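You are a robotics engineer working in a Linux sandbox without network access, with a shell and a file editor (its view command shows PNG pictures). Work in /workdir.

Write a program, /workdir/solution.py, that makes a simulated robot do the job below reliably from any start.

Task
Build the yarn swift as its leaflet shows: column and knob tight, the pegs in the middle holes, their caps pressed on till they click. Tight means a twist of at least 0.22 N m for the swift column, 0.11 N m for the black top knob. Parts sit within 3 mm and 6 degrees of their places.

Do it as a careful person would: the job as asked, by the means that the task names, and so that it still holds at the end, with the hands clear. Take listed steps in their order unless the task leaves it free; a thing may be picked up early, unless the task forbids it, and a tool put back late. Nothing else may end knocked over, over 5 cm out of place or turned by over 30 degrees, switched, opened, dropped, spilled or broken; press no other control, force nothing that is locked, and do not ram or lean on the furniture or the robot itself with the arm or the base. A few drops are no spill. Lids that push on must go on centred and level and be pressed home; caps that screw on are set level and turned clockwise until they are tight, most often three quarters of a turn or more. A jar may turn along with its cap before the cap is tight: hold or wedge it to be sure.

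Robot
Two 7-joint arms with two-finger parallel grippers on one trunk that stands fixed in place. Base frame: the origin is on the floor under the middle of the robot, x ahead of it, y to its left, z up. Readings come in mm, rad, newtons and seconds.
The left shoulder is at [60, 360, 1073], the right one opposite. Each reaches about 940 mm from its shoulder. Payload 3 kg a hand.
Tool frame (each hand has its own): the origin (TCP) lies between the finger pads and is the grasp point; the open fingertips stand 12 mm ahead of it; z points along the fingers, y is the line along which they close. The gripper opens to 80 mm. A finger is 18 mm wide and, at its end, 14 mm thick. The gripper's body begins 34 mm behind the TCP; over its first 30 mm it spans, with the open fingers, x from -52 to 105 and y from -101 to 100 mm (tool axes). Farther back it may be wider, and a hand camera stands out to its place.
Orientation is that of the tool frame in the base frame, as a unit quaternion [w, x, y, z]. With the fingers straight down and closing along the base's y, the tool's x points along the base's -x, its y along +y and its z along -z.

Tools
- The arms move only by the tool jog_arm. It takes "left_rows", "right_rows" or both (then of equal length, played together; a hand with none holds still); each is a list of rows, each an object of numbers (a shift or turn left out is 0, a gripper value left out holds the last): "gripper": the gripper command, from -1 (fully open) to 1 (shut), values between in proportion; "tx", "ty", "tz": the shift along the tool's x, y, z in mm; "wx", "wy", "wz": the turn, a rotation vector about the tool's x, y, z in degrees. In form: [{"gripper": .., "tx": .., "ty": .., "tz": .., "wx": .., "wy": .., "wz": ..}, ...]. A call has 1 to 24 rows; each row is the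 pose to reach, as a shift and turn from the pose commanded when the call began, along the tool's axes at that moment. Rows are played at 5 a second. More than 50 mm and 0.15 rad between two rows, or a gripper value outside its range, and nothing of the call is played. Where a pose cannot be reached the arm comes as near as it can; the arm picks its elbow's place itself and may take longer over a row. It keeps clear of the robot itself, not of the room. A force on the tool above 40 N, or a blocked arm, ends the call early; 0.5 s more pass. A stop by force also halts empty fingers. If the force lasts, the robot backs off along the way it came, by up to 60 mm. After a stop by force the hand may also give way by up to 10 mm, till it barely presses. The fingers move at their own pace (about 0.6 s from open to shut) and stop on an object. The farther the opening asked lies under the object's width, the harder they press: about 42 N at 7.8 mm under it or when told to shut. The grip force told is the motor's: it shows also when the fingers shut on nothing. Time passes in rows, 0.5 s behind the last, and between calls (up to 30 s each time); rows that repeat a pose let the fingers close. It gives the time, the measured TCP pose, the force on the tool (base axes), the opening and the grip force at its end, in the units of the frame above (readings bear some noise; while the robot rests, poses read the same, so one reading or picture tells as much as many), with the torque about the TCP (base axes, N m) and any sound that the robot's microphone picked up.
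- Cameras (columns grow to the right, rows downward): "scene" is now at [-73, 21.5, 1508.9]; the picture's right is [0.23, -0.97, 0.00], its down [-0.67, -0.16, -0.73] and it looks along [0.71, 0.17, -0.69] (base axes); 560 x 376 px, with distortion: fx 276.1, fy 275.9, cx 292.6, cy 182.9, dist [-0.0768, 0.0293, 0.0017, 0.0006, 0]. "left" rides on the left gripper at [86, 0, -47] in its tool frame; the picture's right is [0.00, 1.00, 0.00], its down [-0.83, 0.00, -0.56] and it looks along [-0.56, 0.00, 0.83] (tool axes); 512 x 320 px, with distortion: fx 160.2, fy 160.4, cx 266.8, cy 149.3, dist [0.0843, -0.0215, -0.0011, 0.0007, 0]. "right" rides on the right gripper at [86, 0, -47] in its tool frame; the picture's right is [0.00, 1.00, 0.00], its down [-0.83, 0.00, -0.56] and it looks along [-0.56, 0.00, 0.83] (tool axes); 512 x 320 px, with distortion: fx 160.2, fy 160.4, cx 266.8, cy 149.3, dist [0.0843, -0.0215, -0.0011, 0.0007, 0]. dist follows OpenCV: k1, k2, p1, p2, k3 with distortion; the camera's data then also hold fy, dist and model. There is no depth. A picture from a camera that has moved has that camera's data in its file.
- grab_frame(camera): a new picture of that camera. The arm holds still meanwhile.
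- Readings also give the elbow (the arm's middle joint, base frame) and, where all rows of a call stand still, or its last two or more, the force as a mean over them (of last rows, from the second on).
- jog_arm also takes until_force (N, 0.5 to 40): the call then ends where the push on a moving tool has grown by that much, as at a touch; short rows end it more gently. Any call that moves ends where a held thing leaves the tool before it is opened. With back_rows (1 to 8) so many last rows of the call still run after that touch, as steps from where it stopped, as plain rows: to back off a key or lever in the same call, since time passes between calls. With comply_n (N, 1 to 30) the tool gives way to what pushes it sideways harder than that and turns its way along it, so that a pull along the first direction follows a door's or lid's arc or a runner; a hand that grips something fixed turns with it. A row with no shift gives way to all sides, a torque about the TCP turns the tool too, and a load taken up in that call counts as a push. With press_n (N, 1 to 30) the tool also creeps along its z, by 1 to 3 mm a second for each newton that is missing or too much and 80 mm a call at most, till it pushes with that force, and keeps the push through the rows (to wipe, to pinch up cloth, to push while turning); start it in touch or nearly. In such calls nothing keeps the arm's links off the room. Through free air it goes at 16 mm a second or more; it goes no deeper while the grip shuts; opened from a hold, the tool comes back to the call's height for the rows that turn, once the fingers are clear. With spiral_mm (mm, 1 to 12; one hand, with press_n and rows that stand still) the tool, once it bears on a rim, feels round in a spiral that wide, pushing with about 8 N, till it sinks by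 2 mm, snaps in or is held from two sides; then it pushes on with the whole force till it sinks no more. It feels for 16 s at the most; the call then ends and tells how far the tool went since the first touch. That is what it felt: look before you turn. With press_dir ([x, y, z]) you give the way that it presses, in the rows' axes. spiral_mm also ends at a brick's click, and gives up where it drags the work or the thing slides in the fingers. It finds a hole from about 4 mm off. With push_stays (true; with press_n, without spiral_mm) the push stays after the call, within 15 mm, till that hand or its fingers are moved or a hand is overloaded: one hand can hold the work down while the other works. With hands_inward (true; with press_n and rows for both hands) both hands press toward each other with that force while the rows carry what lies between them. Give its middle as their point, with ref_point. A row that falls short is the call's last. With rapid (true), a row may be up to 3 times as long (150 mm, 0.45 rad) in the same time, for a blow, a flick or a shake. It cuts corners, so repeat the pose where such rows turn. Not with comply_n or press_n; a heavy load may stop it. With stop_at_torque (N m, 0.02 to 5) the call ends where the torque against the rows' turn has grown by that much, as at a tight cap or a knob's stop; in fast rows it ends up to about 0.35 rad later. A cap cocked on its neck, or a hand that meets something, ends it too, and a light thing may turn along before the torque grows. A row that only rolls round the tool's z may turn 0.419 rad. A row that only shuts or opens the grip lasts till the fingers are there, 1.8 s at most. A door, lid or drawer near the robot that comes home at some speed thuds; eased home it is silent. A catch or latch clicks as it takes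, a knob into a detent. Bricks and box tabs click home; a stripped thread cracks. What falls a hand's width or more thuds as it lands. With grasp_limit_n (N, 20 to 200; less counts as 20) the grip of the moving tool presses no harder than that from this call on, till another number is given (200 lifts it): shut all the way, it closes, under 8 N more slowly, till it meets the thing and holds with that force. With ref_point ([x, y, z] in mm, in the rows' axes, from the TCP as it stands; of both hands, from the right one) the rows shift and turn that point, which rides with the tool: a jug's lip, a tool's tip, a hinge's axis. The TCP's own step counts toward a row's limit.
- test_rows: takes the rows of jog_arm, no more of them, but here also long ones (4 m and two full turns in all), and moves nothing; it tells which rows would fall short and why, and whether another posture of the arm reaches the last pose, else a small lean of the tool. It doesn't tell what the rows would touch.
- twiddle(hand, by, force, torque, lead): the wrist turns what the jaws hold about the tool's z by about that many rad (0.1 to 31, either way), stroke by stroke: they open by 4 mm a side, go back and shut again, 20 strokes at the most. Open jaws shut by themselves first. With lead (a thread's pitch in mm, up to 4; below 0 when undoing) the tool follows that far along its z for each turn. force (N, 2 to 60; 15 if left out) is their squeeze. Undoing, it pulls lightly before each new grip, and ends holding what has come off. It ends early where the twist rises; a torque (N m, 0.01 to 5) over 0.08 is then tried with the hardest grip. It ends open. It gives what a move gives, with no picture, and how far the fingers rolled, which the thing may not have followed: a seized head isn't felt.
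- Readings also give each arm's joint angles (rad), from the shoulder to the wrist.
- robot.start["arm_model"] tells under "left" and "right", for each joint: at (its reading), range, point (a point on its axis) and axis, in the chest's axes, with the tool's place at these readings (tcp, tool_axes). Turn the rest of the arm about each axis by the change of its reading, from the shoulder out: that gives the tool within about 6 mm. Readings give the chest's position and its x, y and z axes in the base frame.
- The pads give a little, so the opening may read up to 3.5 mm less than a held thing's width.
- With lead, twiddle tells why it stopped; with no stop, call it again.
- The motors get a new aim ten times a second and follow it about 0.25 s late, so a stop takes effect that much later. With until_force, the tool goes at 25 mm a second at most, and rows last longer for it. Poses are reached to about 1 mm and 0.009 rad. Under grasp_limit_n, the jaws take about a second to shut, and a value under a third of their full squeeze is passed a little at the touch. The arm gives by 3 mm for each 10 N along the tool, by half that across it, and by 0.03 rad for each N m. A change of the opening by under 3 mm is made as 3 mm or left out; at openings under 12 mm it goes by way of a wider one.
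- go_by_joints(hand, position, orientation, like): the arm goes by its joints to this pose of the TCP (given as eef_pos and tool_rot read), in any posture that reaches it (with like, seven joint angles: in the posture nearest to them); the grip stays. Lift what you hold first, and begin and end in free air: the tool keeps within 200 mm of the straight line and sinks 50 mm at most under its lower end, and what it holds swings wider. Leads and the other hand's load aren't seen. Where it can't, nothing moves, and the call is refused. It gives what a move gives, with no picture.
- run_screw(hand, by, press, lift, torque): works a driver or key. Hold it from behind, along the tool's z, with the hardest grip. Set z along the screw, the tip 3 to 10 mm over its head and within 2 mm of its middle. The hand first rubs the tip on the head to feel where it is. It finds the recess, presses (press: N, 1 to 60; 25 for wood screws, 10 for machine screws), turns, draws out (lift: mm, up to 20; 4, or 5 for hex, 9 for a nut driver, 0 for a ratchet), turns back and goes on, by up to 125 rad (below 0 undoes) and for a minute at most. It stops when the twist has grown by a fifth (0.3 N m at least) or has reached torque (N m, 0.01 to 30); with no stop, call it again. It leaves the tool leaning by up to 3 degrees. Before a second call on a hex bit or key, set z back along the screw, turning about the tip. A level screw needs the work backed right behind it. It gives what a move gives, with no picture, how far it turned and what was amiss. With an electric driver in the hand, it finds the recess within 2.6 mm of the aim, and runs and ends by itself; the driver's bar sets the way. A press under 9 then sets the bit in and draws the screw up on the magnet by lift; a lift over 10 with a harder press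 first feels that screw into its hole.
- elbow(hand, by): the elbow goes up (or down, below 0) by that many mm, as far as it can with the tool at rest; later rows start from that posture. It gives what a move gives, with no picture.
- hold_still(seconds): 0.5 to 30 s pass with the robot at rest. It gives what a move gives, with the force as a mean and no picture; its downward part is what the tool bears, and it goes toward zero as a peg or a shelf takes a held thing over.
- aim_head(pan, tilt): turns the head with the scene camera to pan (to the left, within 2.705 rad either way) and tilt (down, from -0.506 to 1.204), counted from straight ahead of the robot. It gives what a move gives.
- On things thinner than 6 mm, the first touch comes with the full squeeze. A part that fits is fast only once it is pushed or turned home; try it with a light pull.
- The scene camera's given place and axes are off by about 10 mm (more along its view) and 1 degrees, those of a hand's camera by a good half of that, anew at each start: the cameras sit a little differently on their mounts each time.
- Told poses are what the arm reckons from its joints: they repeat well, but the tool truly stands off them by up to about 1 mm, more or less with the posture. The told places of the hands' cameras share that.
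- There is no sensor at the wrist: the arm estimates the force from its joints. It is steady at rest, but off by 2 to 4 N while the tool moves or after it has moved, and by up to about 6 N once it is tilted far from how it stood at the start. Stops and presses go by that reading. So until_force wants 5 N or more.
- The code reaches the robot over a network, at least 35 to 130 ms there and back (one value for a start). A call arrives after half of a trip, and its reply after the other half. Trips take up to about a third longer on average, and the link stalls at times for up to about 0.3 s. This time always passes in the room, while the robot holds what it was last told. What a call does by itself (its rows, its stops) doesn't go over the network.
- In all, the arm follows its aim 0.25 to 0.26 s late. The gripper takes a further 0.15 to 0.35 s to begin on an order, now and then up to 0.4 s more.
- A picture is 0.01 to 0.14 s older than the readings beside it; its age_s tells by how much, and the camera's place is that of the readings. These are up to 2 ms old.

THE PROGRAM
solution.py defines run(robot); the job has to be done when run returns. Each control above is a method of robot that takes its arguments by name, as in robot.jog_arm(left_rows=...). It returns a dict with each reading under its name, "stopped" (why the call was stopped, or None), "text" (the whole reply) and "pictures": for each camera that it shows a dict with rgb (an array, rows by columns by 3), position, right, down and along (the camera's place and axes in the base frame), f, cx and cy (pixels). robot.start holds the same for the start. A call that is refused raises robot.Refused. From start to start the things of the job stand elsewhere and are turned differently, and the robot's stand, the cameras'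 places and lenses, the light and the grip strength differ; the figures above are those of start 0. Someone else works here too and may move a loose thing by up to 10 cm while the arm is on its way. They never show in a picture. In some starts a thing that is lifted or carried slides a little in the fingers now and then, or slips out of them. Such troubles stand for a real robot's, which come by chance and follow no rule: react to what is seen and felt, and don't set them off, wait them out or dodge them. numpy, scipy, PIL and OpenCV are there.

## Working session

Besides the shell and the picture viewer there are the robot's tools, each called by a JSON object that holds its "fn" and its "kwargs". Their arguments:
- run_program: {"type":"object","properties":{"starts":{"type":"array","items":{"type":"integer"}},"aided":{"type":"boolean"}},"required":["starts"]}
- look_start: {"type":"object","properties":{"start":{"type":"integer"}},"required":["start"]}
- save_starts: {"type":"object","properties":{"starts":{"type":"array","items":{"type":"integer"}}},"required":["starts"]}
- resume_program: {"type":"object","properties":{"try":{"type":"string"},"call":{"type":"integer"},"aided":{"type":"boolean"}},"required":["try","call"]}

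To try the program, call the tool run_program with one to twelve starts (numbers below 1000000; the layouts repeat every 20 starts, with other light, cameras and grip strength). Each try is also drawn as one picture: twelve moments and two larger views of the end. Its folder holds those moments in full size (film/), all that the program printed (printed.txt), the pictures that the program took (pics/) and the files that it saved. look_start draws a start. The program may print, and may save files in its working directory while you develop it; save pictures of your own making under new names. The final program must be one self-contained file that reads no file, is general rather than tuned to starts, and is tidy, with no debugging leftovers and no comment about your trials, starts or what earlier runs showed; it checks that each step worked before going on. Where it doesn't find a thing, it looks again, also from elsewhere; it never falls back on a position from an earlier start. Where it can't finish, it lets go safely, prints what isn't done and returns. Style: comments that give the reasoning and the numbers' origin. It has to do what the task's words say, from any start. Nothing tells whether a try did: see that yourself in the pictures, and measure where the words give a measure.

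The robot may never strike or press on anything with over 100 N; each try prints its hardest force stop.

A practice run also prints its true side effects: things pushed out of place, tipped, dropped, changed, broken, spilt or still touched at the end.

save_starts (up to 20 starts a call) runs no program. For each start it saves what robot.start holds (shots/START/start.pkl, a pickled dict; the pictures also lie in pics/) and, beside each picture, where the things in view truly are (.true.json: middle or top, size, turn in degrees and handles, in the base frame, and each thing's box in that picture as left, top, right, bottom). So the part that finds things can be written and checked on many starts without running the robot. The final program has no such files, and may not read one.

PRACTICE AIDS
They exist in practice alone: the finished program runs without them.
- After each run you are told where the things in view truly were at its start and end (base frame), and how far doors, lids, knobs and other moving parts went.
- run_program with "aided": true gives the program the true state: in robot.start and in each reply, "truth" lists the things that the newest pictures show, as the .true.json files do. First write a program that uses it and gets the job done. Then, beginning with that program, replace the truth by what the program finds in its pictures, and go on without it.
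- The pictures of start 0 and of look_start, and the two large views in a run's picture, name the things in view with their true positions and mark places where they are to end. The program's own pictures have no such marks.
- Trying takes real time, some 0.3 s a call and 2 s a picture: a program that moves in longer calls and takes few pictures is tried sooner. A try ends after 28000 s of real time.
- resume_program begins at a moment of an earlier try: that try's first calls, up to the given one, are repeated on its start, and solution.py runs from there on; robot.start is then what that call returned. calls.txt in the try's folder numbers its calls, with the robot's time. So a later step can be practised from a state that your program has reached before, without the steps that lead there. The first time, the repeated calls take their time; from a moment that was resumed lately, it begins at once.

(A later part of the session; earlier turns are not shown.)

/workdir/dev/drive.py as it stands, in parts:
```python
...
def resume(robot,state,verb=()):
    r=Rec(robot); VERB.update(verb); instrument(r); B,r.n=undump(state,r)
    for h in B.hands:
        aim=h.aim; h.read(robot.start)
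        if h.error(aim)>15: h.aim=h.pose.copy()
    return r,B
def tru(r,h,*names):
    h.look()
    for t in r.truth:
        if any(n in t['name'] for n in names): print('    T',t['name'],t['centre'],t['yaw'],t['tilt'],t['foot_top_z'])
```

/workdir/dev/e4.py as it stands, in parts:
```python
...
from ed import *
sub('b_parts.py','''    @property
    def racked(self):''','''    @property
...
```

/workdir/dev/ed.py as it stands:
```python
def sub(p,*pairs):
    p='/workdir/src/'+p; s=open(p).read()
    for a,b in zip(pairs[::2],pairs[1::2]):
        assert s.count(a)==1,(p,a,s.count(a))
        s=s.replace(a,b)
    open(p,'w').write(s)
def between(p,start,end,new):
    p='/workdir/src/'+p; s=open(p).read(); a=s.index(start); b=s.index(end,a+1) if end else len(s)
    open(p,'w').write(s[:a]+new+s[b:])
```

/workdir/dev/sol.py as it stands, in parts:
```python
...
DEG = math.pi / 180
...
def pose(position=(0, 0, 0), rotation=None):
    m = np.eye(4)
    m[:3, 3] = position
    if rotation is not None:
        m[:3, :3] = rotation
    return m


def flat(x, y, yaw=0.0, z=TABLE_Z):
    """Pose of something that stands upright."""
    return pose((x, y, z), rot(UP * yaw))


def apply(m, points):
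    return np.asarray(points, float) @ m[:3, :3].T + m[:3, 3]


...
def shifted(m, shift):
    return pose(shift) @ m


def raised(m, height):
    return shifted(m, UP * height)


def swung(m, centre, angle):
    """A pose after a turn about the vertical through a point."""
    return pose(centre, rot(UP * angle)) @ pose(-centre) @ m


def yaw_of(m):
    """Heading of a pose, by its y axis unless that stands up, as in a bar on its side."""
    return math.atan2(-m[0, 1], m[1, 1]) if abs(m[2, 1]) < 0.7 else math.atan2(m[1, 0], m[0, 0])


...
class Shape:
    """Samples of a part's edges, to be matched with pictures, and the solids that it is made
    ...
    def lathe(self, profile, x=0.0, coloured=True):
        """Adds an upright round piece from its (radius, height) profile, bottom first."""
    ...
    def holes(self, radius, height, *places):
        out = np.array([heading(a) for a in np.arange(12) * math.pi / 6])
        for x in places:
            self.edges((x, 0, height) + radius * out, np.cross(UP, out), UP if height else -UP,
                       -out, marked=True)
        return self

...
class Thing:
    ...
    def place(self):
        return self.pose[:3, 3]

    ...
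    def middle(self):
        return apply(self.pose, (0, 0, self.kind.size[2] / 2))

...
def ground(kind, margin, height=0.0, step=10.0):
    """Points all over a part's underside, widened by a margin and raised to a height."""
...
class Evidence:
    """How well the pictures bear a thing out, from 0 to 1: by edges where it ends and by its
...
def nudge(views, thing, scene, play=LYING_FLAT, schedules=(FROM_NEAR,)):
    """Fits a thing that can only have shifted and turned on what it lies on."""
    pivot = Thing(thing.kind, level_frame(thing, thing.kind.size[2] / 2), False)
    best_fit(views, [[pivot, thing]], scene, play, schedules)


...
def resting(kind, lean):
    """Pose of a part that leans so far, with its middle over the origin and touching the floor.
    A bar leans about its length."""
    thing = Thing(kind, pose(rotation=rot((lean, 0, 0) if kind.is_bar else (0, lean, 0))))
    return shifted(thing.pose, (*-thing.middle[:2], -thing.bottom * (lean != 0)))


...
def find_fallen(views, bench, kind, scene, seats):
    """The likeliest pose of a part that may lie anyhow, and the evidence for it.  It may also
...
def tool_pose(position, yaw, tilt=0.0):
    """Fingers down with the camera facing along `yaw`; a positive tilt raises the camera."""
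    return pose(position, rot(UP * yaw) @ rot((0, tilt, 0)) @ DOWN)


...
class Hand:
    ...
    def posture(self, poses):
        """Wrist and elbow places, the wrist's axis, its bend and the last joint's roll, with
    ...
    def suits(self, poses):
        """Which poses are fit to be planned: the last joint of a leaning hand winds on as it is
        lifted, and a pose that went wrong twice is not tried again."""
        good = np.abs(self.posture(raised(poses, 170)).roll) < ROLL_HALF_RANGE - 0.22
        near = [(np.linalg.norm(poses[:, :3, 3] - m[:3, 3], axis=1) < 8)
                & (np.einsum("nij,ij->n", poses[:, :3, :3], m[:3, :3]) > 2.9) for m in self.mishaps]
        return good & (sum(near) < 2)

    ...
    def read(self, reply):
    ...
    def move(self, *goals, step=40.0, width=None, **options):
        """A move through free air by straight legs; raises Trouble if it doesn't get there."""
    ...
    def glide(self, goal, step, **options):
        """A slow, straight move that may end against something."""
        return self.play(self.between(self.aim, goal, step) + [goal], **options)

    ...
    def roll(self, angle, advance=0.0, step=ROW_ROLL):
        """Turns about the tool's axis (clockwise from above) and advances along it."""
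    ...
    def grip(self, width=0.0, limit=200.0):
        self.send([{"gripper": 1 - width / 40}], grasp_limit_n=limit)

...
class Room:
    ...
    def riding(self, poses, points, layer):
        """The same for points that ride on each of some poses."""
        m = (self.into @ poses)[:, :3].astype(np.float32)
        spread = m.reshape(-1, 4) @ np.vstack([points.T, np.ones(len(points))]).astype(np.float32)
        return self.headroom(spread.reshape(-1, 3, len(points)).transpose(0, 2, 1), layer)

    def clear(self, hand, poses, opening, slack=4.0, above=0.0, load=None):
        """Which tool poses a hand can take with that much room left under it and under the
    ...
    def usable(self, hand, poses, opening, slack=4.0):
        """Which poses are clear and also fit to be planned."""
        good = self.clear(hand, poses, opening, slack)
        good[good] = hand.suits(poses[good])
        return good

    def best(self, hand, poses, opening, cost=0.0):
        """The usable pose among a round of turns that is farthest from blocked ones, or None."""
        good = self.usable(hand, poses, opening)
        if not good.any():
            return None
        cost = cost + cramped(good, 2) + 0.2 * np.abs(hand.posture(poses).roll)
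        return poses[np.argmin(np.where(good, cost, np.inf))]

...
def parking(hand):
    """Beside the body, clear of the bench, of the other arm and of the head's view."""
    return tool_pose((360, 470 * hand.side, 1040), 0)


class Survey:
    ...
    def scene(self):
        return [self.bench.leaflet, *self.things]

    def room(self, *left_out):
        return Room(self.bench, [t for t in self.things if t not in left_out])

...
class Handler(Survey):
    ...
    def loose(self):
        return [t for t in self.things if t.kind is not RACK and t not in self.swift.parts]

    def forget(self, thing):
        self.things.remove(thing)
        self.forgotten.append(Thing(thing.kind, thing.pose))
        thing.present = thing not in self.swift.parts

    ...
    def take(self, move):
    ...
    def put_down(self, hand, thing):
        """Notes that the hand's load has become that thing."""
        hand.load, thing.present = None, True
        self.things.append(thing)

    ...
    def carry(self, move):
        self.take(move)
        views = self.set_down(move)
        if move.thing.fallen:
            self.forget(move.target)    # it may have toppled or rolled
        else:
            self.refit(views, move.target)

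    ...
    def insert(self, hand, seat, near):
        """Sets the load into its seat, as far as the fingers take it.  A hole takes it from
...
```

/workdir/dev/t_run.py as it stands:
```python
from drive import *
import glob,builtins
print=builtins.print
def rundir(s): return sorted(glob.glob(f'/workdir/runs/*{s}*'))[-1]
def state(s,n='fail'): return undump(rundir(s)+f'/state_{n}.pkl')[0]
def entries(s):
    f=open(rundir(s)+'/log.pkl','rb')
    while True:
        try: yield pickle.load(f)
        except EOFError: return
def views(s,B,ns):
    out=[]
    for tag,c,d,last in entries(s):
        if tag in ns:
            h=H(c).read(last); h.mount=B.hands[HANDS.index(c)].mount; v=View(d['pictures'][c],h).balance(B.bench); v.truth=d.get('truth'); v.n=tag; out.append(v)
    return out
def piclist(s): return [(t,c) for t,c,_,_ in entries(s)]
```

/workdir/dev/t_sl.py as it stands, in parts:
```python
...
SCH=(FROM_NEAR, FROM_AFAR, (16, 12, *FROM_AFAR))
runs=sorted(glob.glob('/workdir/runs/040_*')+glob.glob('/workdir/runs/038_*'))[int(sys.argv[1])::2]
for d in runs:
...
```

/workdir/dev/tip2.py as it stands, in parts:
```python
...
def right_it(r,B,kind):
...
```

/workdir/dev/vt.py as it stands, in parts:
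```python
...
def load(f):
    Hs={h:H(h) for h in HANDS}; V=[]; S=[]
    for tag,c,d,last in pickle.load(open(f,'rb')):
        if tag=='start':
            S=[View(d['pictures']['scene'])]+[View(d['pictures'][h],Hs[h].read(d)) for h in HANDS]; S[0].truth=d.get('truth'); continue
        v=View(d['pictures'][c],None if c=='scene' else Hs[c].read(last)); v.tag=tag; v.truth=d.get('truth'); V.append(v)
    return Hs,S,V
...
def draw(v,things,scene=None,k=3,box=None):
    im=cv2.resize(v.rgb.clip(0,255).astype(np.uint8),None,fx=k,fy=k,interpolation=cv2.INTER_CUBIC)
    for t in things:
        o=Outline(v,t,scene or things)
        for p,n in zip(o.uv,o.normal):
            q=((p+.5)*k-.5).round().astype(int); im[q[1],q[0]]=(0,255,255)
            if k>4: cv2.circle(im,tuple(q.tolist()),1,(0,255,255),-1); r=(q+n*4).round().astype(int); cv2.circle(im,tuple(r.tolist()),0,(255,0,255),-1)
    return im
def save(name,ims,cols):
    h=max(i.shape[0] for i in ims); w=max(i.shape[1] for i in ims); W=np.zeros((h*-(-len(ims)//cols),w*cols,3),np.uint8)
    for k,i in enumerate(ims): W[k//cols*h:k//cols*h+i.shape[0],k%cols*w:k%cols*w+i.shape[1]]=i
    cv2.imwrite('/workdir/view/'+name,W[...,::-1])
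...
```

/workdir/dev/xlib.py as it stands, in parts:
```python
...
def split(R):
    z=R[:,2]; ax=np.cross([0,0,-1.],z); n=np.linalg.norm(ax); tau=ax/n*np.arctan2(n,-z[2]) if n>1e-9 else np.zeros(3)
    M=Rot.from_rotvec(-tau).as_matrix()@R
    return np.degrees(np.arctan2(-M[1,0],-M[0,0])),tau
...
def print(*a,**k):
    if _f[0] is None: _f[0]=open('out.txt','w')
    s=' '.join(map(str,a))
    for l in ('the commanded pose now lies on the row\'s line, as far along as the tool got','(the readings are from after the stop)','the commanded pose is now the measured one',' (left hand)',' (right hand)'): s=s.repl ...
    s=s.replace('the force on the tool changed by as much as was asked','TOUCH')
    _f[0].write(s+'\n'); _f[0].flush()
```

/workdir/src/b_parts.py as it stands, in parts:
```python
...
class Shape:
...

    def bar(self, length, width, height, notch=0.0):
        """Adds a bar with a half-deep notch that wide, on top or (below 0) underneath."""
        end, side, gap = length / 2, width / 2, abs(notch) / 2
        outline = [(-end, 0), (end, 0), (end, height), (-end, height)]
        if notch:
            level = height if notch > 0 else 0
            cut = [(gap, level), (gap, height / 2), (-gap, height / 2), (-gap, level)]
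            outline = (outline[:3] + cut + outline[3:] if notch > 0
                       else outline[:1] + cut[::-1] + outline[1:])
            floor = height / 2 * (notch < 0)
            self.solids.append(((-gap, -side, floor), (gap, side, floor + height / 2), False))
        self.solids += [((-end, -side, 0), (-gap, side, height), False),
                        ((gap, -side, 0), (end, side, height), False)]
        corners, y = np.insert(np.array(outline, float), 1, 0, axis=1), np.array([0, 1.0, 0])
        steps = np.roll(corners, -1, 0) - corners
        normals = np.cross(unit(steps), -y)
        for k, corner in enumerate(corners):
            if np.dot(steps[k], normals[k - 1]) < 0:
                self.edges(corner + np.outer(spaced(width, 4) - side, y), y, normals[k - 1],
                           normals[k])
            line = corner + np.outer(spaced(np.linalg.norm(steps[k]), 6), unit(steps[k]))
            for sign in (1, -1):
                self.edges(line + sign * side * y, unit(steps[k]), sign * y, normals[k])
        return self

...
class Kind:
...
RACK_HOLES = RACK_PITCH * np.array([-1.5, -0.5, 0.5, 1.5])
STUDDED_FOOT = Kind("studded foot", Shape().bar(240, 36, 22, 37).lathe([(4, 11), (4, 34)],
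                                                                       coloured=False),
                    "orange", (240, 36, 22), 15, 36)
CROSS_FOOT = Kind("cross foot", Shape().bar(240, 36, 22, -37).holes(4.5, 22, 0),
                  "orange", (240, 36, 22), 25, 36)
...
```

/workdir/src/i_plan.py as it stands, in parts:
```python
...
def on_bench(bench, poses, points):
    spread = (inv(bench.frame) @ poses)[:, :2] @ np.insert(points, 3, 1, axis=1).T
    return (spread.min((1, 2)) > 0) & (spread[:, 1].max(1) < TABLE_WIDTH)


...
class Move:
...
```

```bash
cd /workdir; cat >> dev/tip2.py <<'EOF'
def hand_over(r,B,kind,a,b,spot):
    th=next(t for t in B.loose() if t.kind is kind); L,W,Ht=kind.size
    g=th.pose@TURNS[::12]@tool_pose((0,0,Ht+2),0)@pose((40,0,0))
    g=B.room(th).best(a,g,W+14); mv=Move(a,th,th,W+14,g,g,'carry'); B.take(mv)
    C=np.array([600,0,1020.]); roll=lambda h,d:pose(C,rot((-h.side*d*DEG,0,0)))@pose(-C)
    mid=Thing(kind,a.load.pose).middle
    ta=tool_pose(C,0); ta=ta@pose((0,0,0))@pose(-mid)
    B.go(a,ta,B.room()); a.move(roll(a,45)@ta)
    tb=tool_pose(C+(70,0,W/2+2),math.pi)
    b.move(raised(parking(b),60),shifted(tb,(0,250*b.side,90)),roll(b,45)@tb@pose((0,0,-60)),width=Ht+16); b.move(roll(b,45)@tb,step=8); b.grip()
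    print('handover',b.opening,b.force)
    b.load=Thing(kind,inv(b.pose)@a.pose@a.load.pose); a.load=None; a.grip(W+14); a.move(a.aim@pose((0,0,-70)),step=10); a.move(shifted(ta,(0,250*a.side,90)),parking(a))
    B.busy=b; b.move(tb)
    lie=tb@b.load.pose; m=Thing(kind,lie).middle
    goal=swung(shifted(tb,apply(B.bench.frame,(*spot[:2],W/2+.5))-m),apply(B.bench.frame,(*spot[:2],0)),spot[2]*DEG)
    B.go(b,raised(goal,30),B.room()); b.glide(goal,4,until_force=12); b.grip(Ht+14); th.pose=goal@b.load.pose
    B.put_down(b,th); b.move(raised(goal,60)); tru(r,b,kind.name.split()[0]); th.pose=flat(*th.middle[:2],yaw_of(th.pose)); B.forget(th)
EOF
cat > solution.py <<'EOF'
import sys
sys.path.insert(0,'/workdir/dev')
from tip2 import *
def run(robot):
    r,B=resume(robot,'/workdir/runs/040_start194/state_35.pkl',('fit','feel'))
    L,R=B.hands
    hand_over(r,B,CROSS_FOOT,R,L,(135,590,0)); right_it(r,B,CROSS_FOOT)
    hand_over(r,B,PALE_ARM,L,R,(60,330,90)); right_it(r,B,PALE_ARM)
EOF
```

```text
(no output)
```

{"fn": "resume_program", "kwargs": {"try": "040_start194", "call": 35, "aided": true}}

```text
start 194: the program crashed; ended at 67 s after 0 calls; force stops 0; side effects: none; picture: runs/048_start194/film.png
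truly, at the start (base frame, mm): studded swift foot middle [740.0, 38.0, 762.0], turned 159.0 degrees; cross foot middle [563.0, 99.0, 756.0], turned 96.0 degrees; white bearing ring middle [784.0, 264.0, 748.0], turned 57.0 degrees; brass washer middle [590.0, 260.0, 747.0], turned 78.0 degrees; pale swift arm middle [707.0, 343.0, 755.0], turned 1.0 degrees; dark swift arm middle [799.0, 437.0, 755.0], turned -175.0 degrees; skein peg middle [582.0, -57.0, 791.0], turned -90.0 degrees; skein peg middle [624.0, -57.0, 791.0], turned -90.0 degrees; skein peg middle [666.0, -57.0, 791.0], turned -90.0 degrees; skein peg middle [708.0, -57.0, 791.0], turned -90.0 degrees; swift column middle [818.0, 134.0, 785.0], turned -105.0 degrees; black top knob middle [729.0, -135.0, 757.0], turned 91.0 degrees; green peg cap middle [569.0, -120.0, 754.0], turned 160.0 degrees; green peg cap middle [640.0, -139.0, 754.0], turned 4.0 degrees; green peg cap middle [843.0, -108.0, 754.0], turned 130.0 degrees; green peg cap middle [777.0, -88.0, 754.0], turned 61.0 degrees
truly, at the end (base frame, mm): studded swift foot middle [740.0, 38.0, 762.0], turned 159.0 degrees; cross foot middle [563.0, 99.0, 756.0], turned 96.0 degrees; white bearing ring middle [784.0, 264.0, 748.0], turned 57.0 degrees; brass washer middle [590.0, 260.0, 747.0], turned 78.0 degrees; pale swift arm middle [707.0, 343.0, 755.0], turned 1.0 degrees; dark swift arm middle [799.0, 437.0, 755.0], turned -175.0 degrees; skein peg middle [582.0, -57.0, 791.0], turned -90.0 degrees; skein peg middle [624.0, -57.0, 791.0], turned -90.0 degrees; skein peg middle [666.0, -57.0, 791.0], turned -90.0 degrees; skein peg middle [708.0, -57.0, 791.0], turned -90.0 degrees; black top knob middle [729.0, -135.0, 757.0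], turned 91.0 degrees; green peg cap middle [569.0, -120.0, 754.0], turned 160.0 degrees; green peg cap middle [640.0, -139.0, 754.0], turned 4.0 degrees; green peg cap middle [843.0, -108.0, 754.0], turned 130.0 degrees; green peg cap middle [777.0, -88.0, 754.0], turned 61.0 degrees; peg block middle [645.0, -57.0, 754.0], turned -90.0 degrees
Traceback (most recent call last):
  File "solution.py", line 7, in run
    hand_over(r,B,CROSS_FOOT,R,L,(135,590,0)); right_it(r,B,CROSS_FOOT)
    ~~~~~~~~~^^^^^^^^^^^^^^^^^^^^^^^^^^^^^^^^
  File "/workdir/dev/tip2.py", line 67, in hand_over
    g=B.room(th).best(a,g,W+14); mv=Move(a,th,th,W+14,g,g,'carry'); B.take(mv)
                                                                    ~~~~~~^^^^
  File "/workdir/dev/sol.py", line 2251, in take
    self.grasp(move)
    ~~~~~~~~~~^^^^^^
  File "/workdir/dev/sol.py", line 2228, in grasp
    grip = inv(level_frame(thing, kind.grip_height)) @ planned
           ~~~~~~~~~~~~~~~~~~~~~~~~~~~~~~~~~~~~~~~~~~^~~~~~~~~
ValueError: matmul: Input operand 1 does not have enough dimensions (has 0, gufunc core with signature (n?,k),(k,m?)->(n?,m?) requires 1)
```

```bash
cd /workdir; cat runs/048*/out.txt | cut -c1-200
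```

```text
cat: 'runs/048*/out.txt': No such file or directory
```

```bash
cd /workdir; python - <<'EOF'
s=open('dev/tip2.py').read()
s=s.replace("""    goal=swung(shifted(tb,apply(B.bench.frame,(*spot[:2],W/2+.5))-m),apply(B.bench.frame,(*spot[:2],0)),spot[2]*DEG)
""","""    room=B.room(); goal=None
    for x,y,yaw in itertools.product(range(60,250,20),range(150,450,20),range(0,360,30)):
        g2=swung(shifted(tb,apply(B.bench.frame,(x,y,W/2+.5))-m),apply(B.bench.frame,(x,y,0)),yaw*DEG); t2=Thing(kind,g2@b.load.pose); up=flat(*t2.middle[:2],yaw_of(t2.pose))[None]
        if on_bench(B.bench,up,ground(kind,10,1))[0] and room.riding(up,ground(kind,20,1),1)[0]>0 and room.usable(b,g2[None],50,20.)[0]: goal=g2; break
""")
open('dev/tip2.py','w').write(s)
EOF
cat > solution.py <<'EOF'
import sys
sys.path.insert(0,'/workdir/dev')
from tip2 import *
def run(robot):
    r,B=resume(robot,'/workdir/runs/040_start194/state_35.pkl',('fit','feel'))
    L,R=B.hands
    hand_over(r,B,CROSS_FOOT,L,R,None); right_it(r,B,CROSS_FOOT)
    hand_over(r,B,PALE_ARM,L,R,None); right_it(r,B,PALE_ARM)
EOF
cd dev; python - <<'EOF'
from t_run import *
B=state('040_start194',35)
for kind in (CROSS_FOOT,PALE_ARM):
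  th=next(t for t in B.loose() if t.kind is kind); L,W,Ht=kind.size
  g=th.pose@TURNS[::12]@tool_pose((0,0,Ht+2),0)@pose((40,0,0))
  for h in B.hands: print(B.room(th).clear(h,g,W+14),h.suits(g),h.posture(g).roll)
EOF
```

```text
[False  True] [False  True] [ 3.   -0.25]
[False False] [ True False] [-0.21  3.03]
[ True  True] [ True  True] [ 0.83 -2.32]
[False False] [ True  True] [ 1.63 -1.57]
```

{"fn": "resume_program", "kwargs": {"try": "040_start194", "call": 35, "aided": true}}

```text
start 194: the program crashed; ended at 357 s after 146 calls; force stops 0; side effects: ys arm0 is still touched; picture: runs/049_start194/film.png
truly, at the start (base frame, mm): studded swift foot middle [740.0, 38.0, 762.0], turned 159.0 degrees; cross foot middle [563.0, 99.0, 756.0], turned 96.0 degrees; white bearing ring middle [784.0, 264.0, 748.0], turned 57.0 degrees; brass washer middle [590.0, 260.0, 747.0], turned 78.0 degrees; pale swift arm middle [707.0, 343.0, 755.0], turned 1.0 degrees; dark swift arm middle [799.0, 437.0, 755.0], turned -175.0 degrees; skein peg middle [582.0, -57.0, 791.0], turned -90.0 degrees; skein peg middle [624.0, -57.0, 791.0], turned -90.0 degrees; skein peg middle [666.0, -57.0, 791.0], turned -90.0 degrees; skein peg middle [708.0, -57.0, 791.0], turned -90.0 degrees; swift column middle [818.0, 134.0, 785.0], turned -105.0 degrees; black top knob middle [729.0, -135.0, 757.0], turned 91.0 degrees; green peg cap middle [569.0, -120.0, 754.0], turned 160.0 degrees; green peg cap middle [640.0, -139.0, 754.0], turned 4.0 degrees; green peg cap middle [843.0, -108.0, 754.0], turned 130.0 degrees; green peg cap middle [777.0, -88.0, 754.0], turned 61.0 degrees
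truly, at the end (base frame, mm): studded swift foot middle [740.0, 38.0, 762.0], turned 159.0 degrees; cross foot middle [626.0, 169.0, 756.0], turned 58.0 degrees; white bearing ring middle [784.0, 264.0, 748.0], turned 57.0 degrees; brass washer middle [590.0, 260.0, 747.0], turned 78.0 degrees; pale swift arm middle [601.0, 0.0, 1020.0], turned 0.0 degrees; dark swift arm middle [799.0, 437.0, 755.0], turned -175.0 degrees; skein peg middle [582.0, -57.0, 791.0], turned -90.0 degrees; skein peg middle [624.0, -57.0, 791.0], turned -90.0 degrees; skein peg middle [666.0, -57.0, 791.0], turned -90.0 degrees; skein peg middle [708.0, -57.0, 791.0], turned -90.0 degrees; swift column middle [818.0, 134.0, 785.0], turned -105.0 degrees; black top knob middle [729.0, -135.0, 757.0], turned 91.0 degrees; green peg cap middle [569.0, -120.0, 754.0], turned 160.0 degrees; green peg cap middle [640.0, -139.0, 754.0], turned 4.0 degrees; green peg cap middle [843.0, -108.0, 754.0], turned 130.0 degrees; green peg cap middle [777.0, -88.0, 754.0], turned 61.0 degrees
Traceback (most recent call last):
  File "solution.py", line 8, in run
    hand_over(r,B,PALE_ARM,L,R,None); right_it(r,B,PALE_ARM)
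    ~~~~~~~~~^^^^^^^^^^^^^^^^^^^^^^^
  File "/workdir/dev/tip2.py", line 82, in hand_over
    B.go(b,raised(goal,30),B.room()); b.glide(goal,4,until_force=12); b.grip(Ht+14); th.pose=goal@b.load.pose
           ~~~~~~^^^^^^^^^
  File "/workdir/dev/sol.py", line 92, in raised
    return shifted(m, UP * height)
  File "/workdir/dev/sol.py", line 88, in shifted
    return pose(shift) @ m
           ~~~~~~~~~~~~^~~
ValueError: matmul: Input operand 1 does not have enough dimensions (has 0, gufunc core with signature (n?,k),(k,m?)->(n?,m?) requires 1)
```

```bash
cd /workdir; cat runs/049*/out.txt | cut -c1-200
```

```text
   refit cross d[-0.3 -1.4 0.0] y0.5 0.84*0.88/92
   refit cross d[0.4 -2.2 0.0] y0.4 0.75*0.79/144
   load cross d[0.7 -2.6 -0.0] y0.3 in hand [-40.5 0.1 24.1] 0.60*0.77/146
handover 19.6 [2.6 0.6 4.5]
     glide z 39.5 lag 1.4 F[0.6 0.8 1.0] op 19.6 
    T cross foot [616.0, 178.0, 763.0] 60.0 90 [745.0, 781.0]
   #87 seek cross foot -> False
   #114 seek cross foot -> ('cross d[0.6 0.5 18.1] y-0.1 t89/90', '[101.2 353.9 18.3]', 'fallen', False, '0.62*0.53/428')
   #114 stock; missing [] | tilted: [('cross foot', [616.0, 178.0, 763.0], 90)]
plan l tip cross foot t1 91,359>110,350 roll 89
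#114 t=222 l tip cross foot t1 91,359>110,350
   refit cross d[0.6 0.4 18.1] y-0.1 t89/90 0.59*0.27/76
   refit cross d[1.9 2.5 14.1] y-0.1 t89/90 0.70*0.47/183
   load cross d[2.6 3.4 13.9] y-0.0 t89/90 in hand [28.9 11.3 20.5] 0.76*0.66/99
     glide z 39.9 lag -0.0 F[-0.2 -0.5 0.9] op 19.6 
     glide z 48.4 lag 0.5 F[-0.7 -0.2 0.4] op 26.6 
    T cross foot [626.0, 169.0, 756.0] 58.0 0 [745.0, 767.0]
   #159 seek cross foot -> ('cross d[-0.3 0.5 0.0] y0.1', '[110.3 345.0 11.0]', '', False, '0.79*0.61/431')
   #159 stock; missing [] | tilted: []
RESULT cross foot [(False, 'cross d[-0.3 0.5 0.0] y0.1')]
   refit pale  d[0.3 0.4 0.0] y-0.3 0.92*0.96/147
   refit pale  d[0.5 0.3 0.0] y-0.3 0.82*0.95/196
   load pale  d[-0.4 0.0 0.1] y-0.2 in hand [-39.1 0.3 21.7] 0.78*0.93/181
handover 19.6 [2.5 0.2 4.3]
```

```bash
cd /workdir/dev; grep -n "def draw" -A14 vt.py; ls ../runs/049_start194/*.pkl; python - <<'EOF'
from t_run import *
pl=piclist('049_start194'); print([p for p in pl if 60<p[0]<125])
EOF
```

```text
30:def draw(v,things,scene=None,k=3,box=None):
31-    im=cv2.resize(v.rgb.clip(0,255).astype(np.uint8),None,fx=k,fy=k,interpolation=cv2.INTER_CUBIC)
32-    for t in things:
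33-        o=Outline(v,t,scene or things)
34-        for p,n in zip(o.uv,o.normal):
35-            q=((p+.5)*k-.5).round().astype(int); im[q[1],q[0]]=(0,255,255)
36-            if k>4: cv2.circle(im,tuple(q.tolist()),1,(0,255,255),-1); r=(q+n*4).round().astype(int); cv2.circle(im,tuple(r.tolist()),0,(255,0,255),-1)
37-    return im
38-def save(name,ims,cols):
39-    h=max(i.shape[0] for i in ims); w=max(i.shape[1] for i in ims); W=np.zeros((h*-(-len(ims)//cols),w*cols,3),np.uint8)
40-    for k,i in enumerate(ims): W[k//cols*h:k//cols*h+i.shape[0],k%cols*w:k%cols*w+i.shape[1]]=i
41-    cv2.imwrite('/workdir/view/'+name,W[...,::-1])
42-FLAT=np.array([5,5,0,0,0,3*DEG])
43-def mount_err(h): return np.r_[h.mount[:3,3]-NOMINAL_MOUNT[:3,3],rotvec(inv(NOMINAL_MOUNT)@h.mount)/DEG]
../runs/049_start194/log.pkl
../runs/049_start194/state_132.pkl
../runs/049_start194/state_62.pkl
[(62, 'right'), (66, 'right'), (69, 'right'), (71, 'right'), (74, 'left'), (76, 'left'), (78, 'left'), (80, 'left'), (82, 'left'), (84, 'left'), (87, 'left'), (92, 'right'), (94, 'right'), (98, 'left'), (100, 'left'), (103, 'left'), (105, 'left'), (107, 'left'), (109, 'left'), (111, 'left'), (114, 'left'), (117, 'left'), (119, 'left'), (122, 'left')]
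```

```bash
cd /workdir/dev; python - <<'EOF'
from t_run import *
B=state('049_start194',132); V=views('049_start194',B,[107,109,111,114,117,119])
sc=B.scene(); ims=[]
for side in (1,-1):
    th=Thing(CROSS_FOOT,flat(616,178,60*DEG)@resting(CROSS_FOOT,side*math.pi/2)); nudge(V,th,sc)
    print(side,th.middle,[ '%.2f*%.2f'%(e.edges,e.colour) for e in (Evidence([v],th,sc) for v in V)])
    ims+=[draw(v,[th],sc,2) for v in V[4:6]]
save('a.png',ims,2)
EOF
```

```text
1 [616.47 178.31 762.86] ['0.57*0.50', '0.58*0.55', '0.61*0.45', '0.46*0.31', '0.58*0.29', '0.30*0.39']
-1 [616.96 177.93 762.86] ['0.48*0.51', '0.53*0.52', '0.55*0.49', '0.42*0.28', '0.53*0.32', '0.35*0.39']
```

View /workdir/view/a.png

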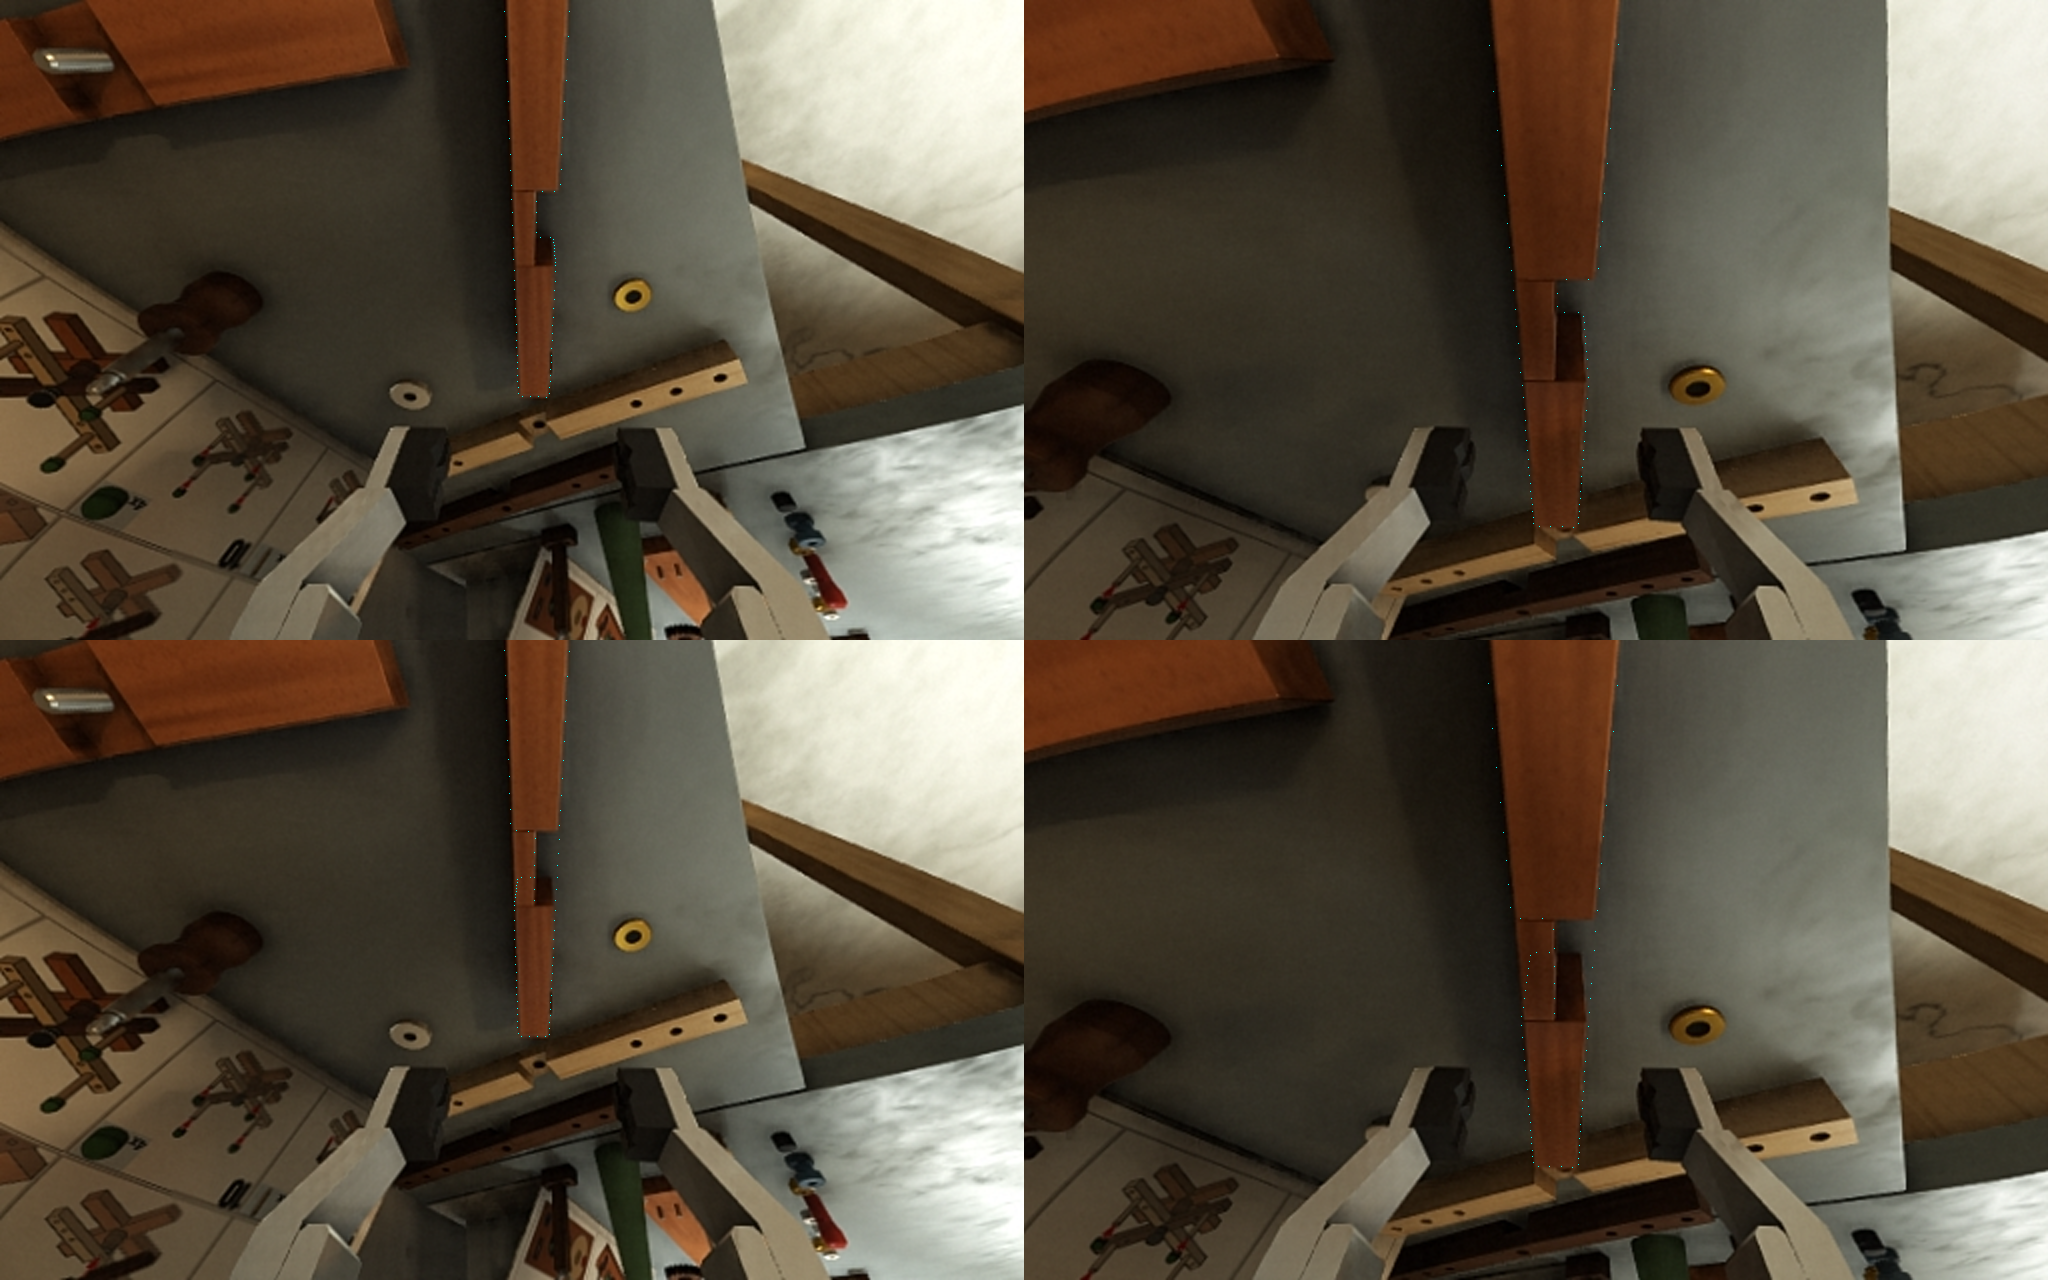

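```bash
cd /workdir/dev; cat > t_ft.py <<'EOF'
from t_run import *
import re
def variant(notch,floor,studded):
    s=Shape().bar(240,36,22-floor,notch)
    if floor:
        rows=[r.copy() for r in s.rows]; s.rows=[]
        for r in rows: r[:,0,2]+=floor
        s.rows=rows; s.solids=[(np.add(l,(0,0,floor)),np.add(h,(0,0,floor)),q) for l,h,q in s.solids]
    return s.lathe([(4,11+floor/2),(4,34)],coloured=False) if studded else s.holes(4.5,22,0)
VAR={(k,f):replace(k,shape=variant(37 if k is STUDDED_FOOT else -37,f,k is STUDDED_FOOT)) for k in (STUDDED_FOOT,CROSS_FOOT) for f in (0,1.5,2,2.5)}
runs=sorted(glob.glob('/workdir/runs/040_*')); res=collections.defaultdict(list)
for d in runs:
    name=d.split('/')[-1]; txt=open(d+'/out.txt').read()
    ms=re.findall(r'#(\d+) t=\d+ (\w) (mount|carry|drag) (studded foot|cross foot|column|white ring)',txt)[:6]
    pl=piclist(name)
    for n,h,how,k in ms:
        n=int(n); tags=[t for t,c in pl if t>n][:2]
        B=state(name,n)
        for v in views(name,B,tags):
            for th in [t for t in B.loose() if t.kind in (STUDDED_FOOT,CROSS_FOOT) and not t.fallen]:
                T=[t for t in v.truth if KN.get(t['name'].split()[0]) is th.kind]
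                if not T or math.dist(T[0]['centre'][:2],th.place[:2])>4: continue
                sc=[t for t in B.scene() if t is not th]
                if Evidence([v],th,sc).seen<40: continue
                for f in (0,1.5,2,2.5):
                    t2=Thing(VAR[th.kind,f],th.pose); nudge([v],t2,sc); e=Evidence([v],t2,sc)
                    res[th.kind.name,f].append((e.edges,e.colour,math.dist(T[0]['centre'][:2],t2.place[:2])))
for k,v in res.items(): print(k,len(v),np.round(np.mean(v,0),3),np.round(np.percentile(v,10,0),2))
EOF
OMP_NUM_THREADS=1 timeout 550 python t_ft.py
```

```text
('studded foot', 0) 40 [0.73 0.75 1.09] [0.64 0.63 0.33]
('studded foot', 1.5) 40 [0.74 0.76 1.06] [0.66 0.64 0.39]
('studded foot', 2) 40 [0.73 0.76 1.06] [0.64 0.65 0.39]
('studded foot', 2.5) 40 [0.73 0.76 1.1 ] [0.6  0.66 0.41]
('cross foot', 0) 55 [0.77 0.79 0.94] [0.65 0.65 0.26]
('cross foot', 1.5) 55 [0.78 0.8  0.88] [0.7  0.66 0.3 ]
('cross foot', 2) 55 [0.78 0.81 0.88] [0.69 0.65 0.29]
('cross foot', 2.5) 55 [0.77 0.8  0.89] [0.66 0.66 0.31]
```

```bash
cd /workdir; cat > dev/e7.py <<'EOF'
import sys; sys.path.insert(0,'/workdir/dev')
from ed import *
between('b_parts.py','    def bar(self','        steps = np.roll','''    def bar(self, length, width, top, notch=0.0, bottom=0.0):
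        """Adds a bar with a half-deep notch that wide, on top or (below 0) underneath."""
        end, side, gap, half = length / 2, width / 2, abs(notch) / 2, (bottom + top) / 2
        outline = [(-end, bottom), (end, bottom), (end, top), (-end, top)]
        if notch:
            level = top if notch > 0 else bottom
            cut = [(gap, level), (gap, half), (-gap, half), (-gap, level)]
            outline = (outline[:3] + cut + outline[3:] if notch > 0
                       else outline[:1] + cut[::-1] + outline[1:])
            low, high = (bottom, half) if notch > 0 else (half, top)
            self.solids.append(((-gap, -side, low), (gap, side, high), False))
        self.solids += [((-end, -side, bottom), (-gap, side, top), False),
                        ((gap, -side, bottom), (end, side, top), False)]
        corners, y = np.insert(np.array(outline, float), 1, 0, axis=1), np.array([0, 1.0, 0])
''')
sub('b_parts.py','''STUDDED_FOOT = Kind("studded foot", Shape().bar(240, 36, 22, 37).lathe([(4, 11), (4, 34)],
                                                                       coloured=False),
                    "orange", (240, 36, 22), 15, 36)
CROSS_FOOT = Kind("cross foot", Shape().bar(240, 36, 22, -37).holes(4.5, 22, 0),''','''STUDDED_FOOT = Kind("studded foot", Shape().bar(240, 36, 22, 37, bottom=2)
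                    .lathe([(4, 12), (4, 34)], coloured=False), "orange", (240, 36, 22), 15, 36)
CROSS_FOOT = Kind("cross foot", Shape().bar(240, 36, 22, -37, bottom=2).holes(4.5, 22, 0),''')
EOF
python dev/e7.py; bash dev/build.sh; cd dev; python - <<'EOF'
from t_run import *
B=state('049_start194',132); V=views('049_start194',B,[107,109,111,114,117,119])
sc=B.scene(); ims=[]
for side in (1,-1):
    th=Thing(CROSS_FOOT,flat(616,178,60*DEG)@resting(CROSS_FOOT,side*math.pi/2)); nudge(V,th,sc)
    print(side,th.middle,[ '%.2f*%.2f'%(e.edges,e.colour) for e in (Evidence([v],th,sc) for v in V)])
B=state('049_start194',62); V=views('049_start194',B,[66,69,71,74,76,78,80,82,84,87])
for n in (6,10):
    t,e=find_fallen(V[:n],B.bench,CROSS_FOOT,B.scene(),[]); print(t.middle,t.pose[2],e.edges,e.colour,e.merit)
EOF
```

```text
1 [615.81 178.52 762.86] ['0.64*0.55', '0.75*0.68', '0.81*0.67', '0.61*0.34', '0.84*0.48', '0.71*0.56']
-1 [617.55 177.56 762.86] ['0.53*0.53', '0.65*0.61', '0.70*0.64', '0.55*0.31', '0.72*0.44', '0.58*0.52']
[616.26 178.47 762.78] [  0.     1.    -0.   762.79] 0.7994705035261687 0.7231394370823949 0.9778639016469768
[615.82 178.48 763.18] [  0.     1.     0.   763.18] 0.7420026873396687 0.583272380880232 0.8037910177339733
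```

```bash
cd /workdir; cat > solution.py <<'EOF'
import sys
sys.path.insert(0,'/workdir/dev')
from tip2 import *
def run(robot):
    r,B=resume(robot,'/workdir/runs/040_start194/state_35.pkl',('fit','feel'))
    L,R=B.hands
    th=next(t for t in B.loose() if t.kind is CROSS_FOOT)
    g=B.room(th).best(L,th.pose@TURNS[::12]@tool_pose((0,0,13),0),50); tg=Thing(CROSS_FOOT,B.bench.frame@flat(125,600,0,0))
    ends=[tg.pose@T_@inv(th.pose)@g for T_ in TURNS[::12]]; e=B.room(th).best(L,np.array(ends),50)
    B.carry(Move(L,th,tg,50,g,e,'carry'))
    for k in range(2):
        hand_over(r,B,PALE_ARM,L,R,None); right_it(r,B,PALE_ARM)
EOF
```

```text
(no output)
```

{"fn": "resume_program", "kwargs": {"try": "040_start194", "call": 35, "aided": true}}

```text
start 194: the program crashed; ended at 86 s after 11 calls; force stops 0; side effects: ys foot is still touched; picture: runs/050_start194/film.png
truly, at the start (base frame, mm): studded swift foot middle [740.0, 38.0, 762.0], turned 159.0 degrees; cross foot middle [563.0, 99.0, 756.0], turned 96.0 degrees; white bearing ring middle [784.0, 264.0, 748.0], turned 57.0 degrees; brass washer middle [590.0, 260.0, 747.0], turned 78.0 degrees; pale swift arm middle [707.0, 343.0, 755.0], turned 1.0 degrees; dark swift arm middle [799.0, 437.0, 755.0], turned -175.0 degrees; skein peg middle [582.0, -57.0, 791.0], turned -90.0 degrees; skein peg middle [624.0, -57.0, 791.0], turned -90.0 degrees; skein peg middle [666.0, -57.0, 791.0], turned -90.0 degrees; skein peg middle [708.0, -57.0, 791.0], turned -90.0 degrees; swift column middle [818.0, 134.0, 785.0], turned -105.0 degrees; black top knob middle [729.0, -135.0, 757.0], turned 91.0 degrees; green peg cap middle [569.0, -120.0, 754.0], turned 160.0 degrees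; green peg cap middle [640.0, -139.0, 754.0], turned 4.0 degrees; green peg cap middle [843.0, -108.0, 754.0], turned 130.0 degrees; green peg cap middle [777.0, -88.0, 754.0], turned 61.0 degrees
truly, at the end (base frame, mm): studded swift foot middle [740.0, 38.0, 762.0], turned 159.0 degrees; cross foot middle [563.0, 98.0, 776.0], turned 96.0 degrees; white bearing ring middle [784.0, 264.0, 748.0], turned 57.0 degrees; pale swift arm middle [707.0, 343.0, 755.0], turned 1.0 degrees; dark swift arm middle [799.0, 437.0, 755.0], turned -175.0 degrees; skein peg middle [582.0, -57.0, 791.0], turned -90.0 degrees; skein peg middle [624.0, -57.0, 791.0], turned -90.0 degrees; skein peg middle [666.0, -57.0, 791.0], turned -90.0 degrees; skein peg middle [708.0, -57.0, 791.0], turned -90.0 degrees; swift column middle [818.0, 134.0, 785.0], turned -105.0 degrees; black top knob middle [729.0, -135.0, 757.0], turned 91.0 degrees; green peg cap middle [569.0, -120.0, 754.0], turned 160.0 degrees; green peg cap middle [640.0, -139.0, 754.0], turned 4.0 degrees; green peg cap middle [843.0, -108.0, 754.0], turned 130.0 degrees; green peg cap middle [777.0, -88.0, 754.0], turned 61.0 degrees; peg block middle [645.0, -57.0, 754.0], turned -90.0 degrees
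Traceback (most recent call last):
  File "solution.py", line 10, in run
    B.carry(Move(L,th,tg,50,g,e,'carry'))
    ~~~~~~~^^^^^^^^^^^^^^^^^^^^^^^^^^^^^^
  File "/workdir/dev/drive.py", line 40, in g
    out=f(s,*a,**k)
  File "/workdir/dev/sol.py", line 2327, in carry
    views = self.set_down(move)
  File "/workdir/dev/sol.py", line 2300, in set_down
    self.go(hand, raised(holding(hand, target.pose @ move.release, move.end), 24), self.room())
                         ~~~~~~~^^^^^^^^^^^^^^^^^^^^^^^^^^^^^^^^^^^^^^^^^^^^
  File "/workdir/dev/sol.py", line 2144, in holding
    turn = yaw_and_lean(near)[0] - yaw_and_lean(tool)[0]
           ~~~~~~~~~~~~^^^^^^
  File "/workdir/dev/sol.py", line 913, in yaw_and_lean
    axis = cross(-UP, m[:3, 2])
                      ~^^^^^^^
TypeError: 'NoneType' object is not subscriptable
```

```bash
cd /workdir; cat runs/050*/out.txt | cut -c1-200
```

```text
#35 t=67 l carry cross foot t0 47,274>125,600
   refit cross d[-0.1 0.1 0.0] y0.5 0.88*0.89/80
   refit cross d[0.3 -0.2 0.0] y0.4 0.85*0.80/125
   load cross d[0.4 0.5 -0.0] y0.4 in hand [0.6 0.2 12.7] 0.77*0.71/108
```

```bash
cd /workdir; sed -i 's/flat(125,600,0,0)/flat(125,582,0,0)/' solution.py; cd dev; python - <<'EOF'
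from t_run import *
B=state('040_start194',35); L,R=B.hands
th=next(t for t in B.loose() if t.kind is CROSS_FOOT)
g=B.room(th).best(L,th.pose@TURNS[::12]@tool_pose((0,0,13),0),50); tg=Thing(CROSS_FOOT,B.bench.frame@flat(125,582,0,0))
ends=[tg.pose@T_@inv(th.pose)@g for T_ in TURNS[::12]]; print(B.room(th).usable(L,np.array(ends),50))
EOF
```

```text
[False False]
```

```bash
cd /workdir/dev; python - <<'EOF'
from t_run import *
B=state('040_start194',35); L,R=B.hands
th=next(t for t in B.loose() if t.kind is CROSS_FOOT); room=B.room(th)
g=room.best(L,th.pose@TURNS[::12]@tool_pose((0,0,13),0),50); out=[]
for x,y,yaw in itertools.product(range(30,300,10),range(440,640,10),range(0,180,15)):
    m=B.bench.frame@flat(x,y,yaw*DEG,0)
    if on_bench(B.bench,m[None],ground(CROSS_FOOT,0,1))[0] and room.riding(m[None],ground(CROSS_FOOT,2,1),1)[0]>0:
        if room.usable(L,m@TURNS[::12]@inv(th.pose)@g,50).any(): out.append((x,y,yaw))
print(out[:30])
EOF
```

```text
[]
```

```bash
cd /workdir; python - <<'EOF'
s=open('dev/tip2.py').read()
s=s.replace("""    B.busy=b; b.move(tb)
""","""    B.busy=b; b.move(tb)
    if spot:
        t2=tool_pose(C+(-70,0,W/2+2),0); a.move(shifted(t2,(0,250*a.side,90)),raised(t2,50),width=Ht+16); a.move(t2,step=8); a.grip()
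        a.load=Thing(kind,inv(a.pose)@b.pose@b.load.pose); b.load=None; b.grip(Ht+14); b.move(raised(tb,50),shifted(tb,(0,250*b.side,90)),parking(b)); a,b,tb=b,a,t2; B.busy=b
""").replace("range(60,250,20),range(150,450,20),range(0,360,30)","range(170,250,10),range(500,540,10),range(0,360,30)")
open('dev/tip2.py','w').write(s)
EOF
cat > solution.py <<'EOF'
import sys
sys.path.insert(0,'/workdir/dev')
from tip2 import *
def run(robot):
    r,B=resume(robot,'/workdir/runs/040_start194/state_35.pkl',('fit','feel'))
    L,R=B.hands
    for k in range(2):
        hand_over(r,B,PALE_ARM,L,R,True); right_it(r,B,PALE_ARM)
EOF
```

```text
(no output)
```

{"fn": "resume_program", "kwargs": {"try": "040_start194", "call": 35, "aided": true}}

```text
start 194: the program crashed; ended at 119 s after 25 calls; force stops 0; side effects: ys arm0 is still touched; picture: runs/051_start194/film.png
truly, at the start (base frame, mm): studded swift foot middle [740.0, 38.0, 762.0], turned 159.0 degrees; cross foot middle [563.0, 99.0, 756.0], turned 96.0 degrees; white bearing ring middle [784.0, 264.0, 748.0], turned 57.0 degrees; brass washer middle [590.0, 260.0, 747.0], turned 78.0 degrees; pale swift arm middle [707.0, 343.0, 755.0], turned 1.0 degrees; dark swift arm middle [799.0, 437.0, 755.0], turned -175.0 degrees; skein peg middle [582.0, -57.0, 791.0], turned -90.0 degrees; skein peg middle [624.0, -57.0, 791.0], turned -90.0 degrees; skein peg middle [666.0, -57.0, 791.0], turned -90.0 degrees; skein peg middle [708.0, -57.0, 791.0], turned -90.0 degrees; swift column middle [818.0, 134.0, 785.0], turned -105.0 degrees; black top knob middle [729.0, -135.0, 757.0], turned 91.0 degrees; green peg cap middle [569.0, -120.0, 754.0], turned 160.0 degrees; green peg cap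 middle [640.0, -139.0, 754.0], turned 4.0 degrees; green peg cap middle [843.0, -108.0, 754.0], turned 130.0 degrees; green peg cap middle [777.0, -88.0, 754.0], turned 61.0 degrees
truly, at the end (base frame, mm): studded swift foot middle [740.0, 38.0, 762.0], turned 159.0 degrees; cross foot middle [563.0, 99.0, 756.0], turned 96.0 degrees; white bearing ring middle [784.0, 264.0, 748.0], turned 57.0 degrees; brass washer middle [590.0, 260.0, 747.0], turned 78.0 degrees; pale swift arm middle [600.0, -1.0, 1021.0], turned 0.0 degrees; dark swift arm middle [799.0, 437.0, 755.0], turned -175.0 degrees; skein peg middle [582.0, -57.0, 791.0], turned -90.0 degrees; skein peg middle [624.0, -57.0, 791.0], turned -90.0 degrees; skein peg middle [666.0, -57.0, 791.0], turned -90.0 degrees; skein peg middle [708.0, -57.0, 791.0], turned -90.0 degrees; swift column middle [818.0, 134.0, 785.0], turned -105.0 degrees; black top knob middle [729.0, -135.0, 757.0], turned 91.0 degrees; green peg cap middle [569.0, -120.0, 754.0], turned 160.0 degrees; green peg cap middle [640.0, -139.0, 754.0], turned 4.0 degrees; green peg cap middle [843.0, -108.0, 754.0], turned 130.0 degrees; green peg cap middle [777.0, -88.0, 754.0], turned 61.0 degrees
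Traceback (most recent call last):
  File "solution.py", line 8, in run
    hand_over(r,B,PALE_ARM,L,R,True); right_it(r,B,PALE_ARM)
    ~~~~~~~~~^^^^^^^^^^^^^^^^^^^^^^^
  File "/workdir/dev/tip2.py", line 78, in hand_over
    t2=tool_pose(C+(-70,0,W/2+2),0); a.move(shifted(t2,(0,250*a.side,90)),raised(t2,50),width=Ht+16); a.move(t2,step=8); a.grip()
                                     ~~~~~~^^^^^^^^^^^^^^^^^^^^^^^^^^^^^^^^^^^^^^^^^^^^^^^^^^^^^^^^^
  File "/workdir/dev/sol.py", line 1054, in move
    raise Trouble(f"the {self.name} hand fell short by {self.error(goals[-1]):.0f} mm")
sol.Trouble: the left hand fell short by 176 mm
```

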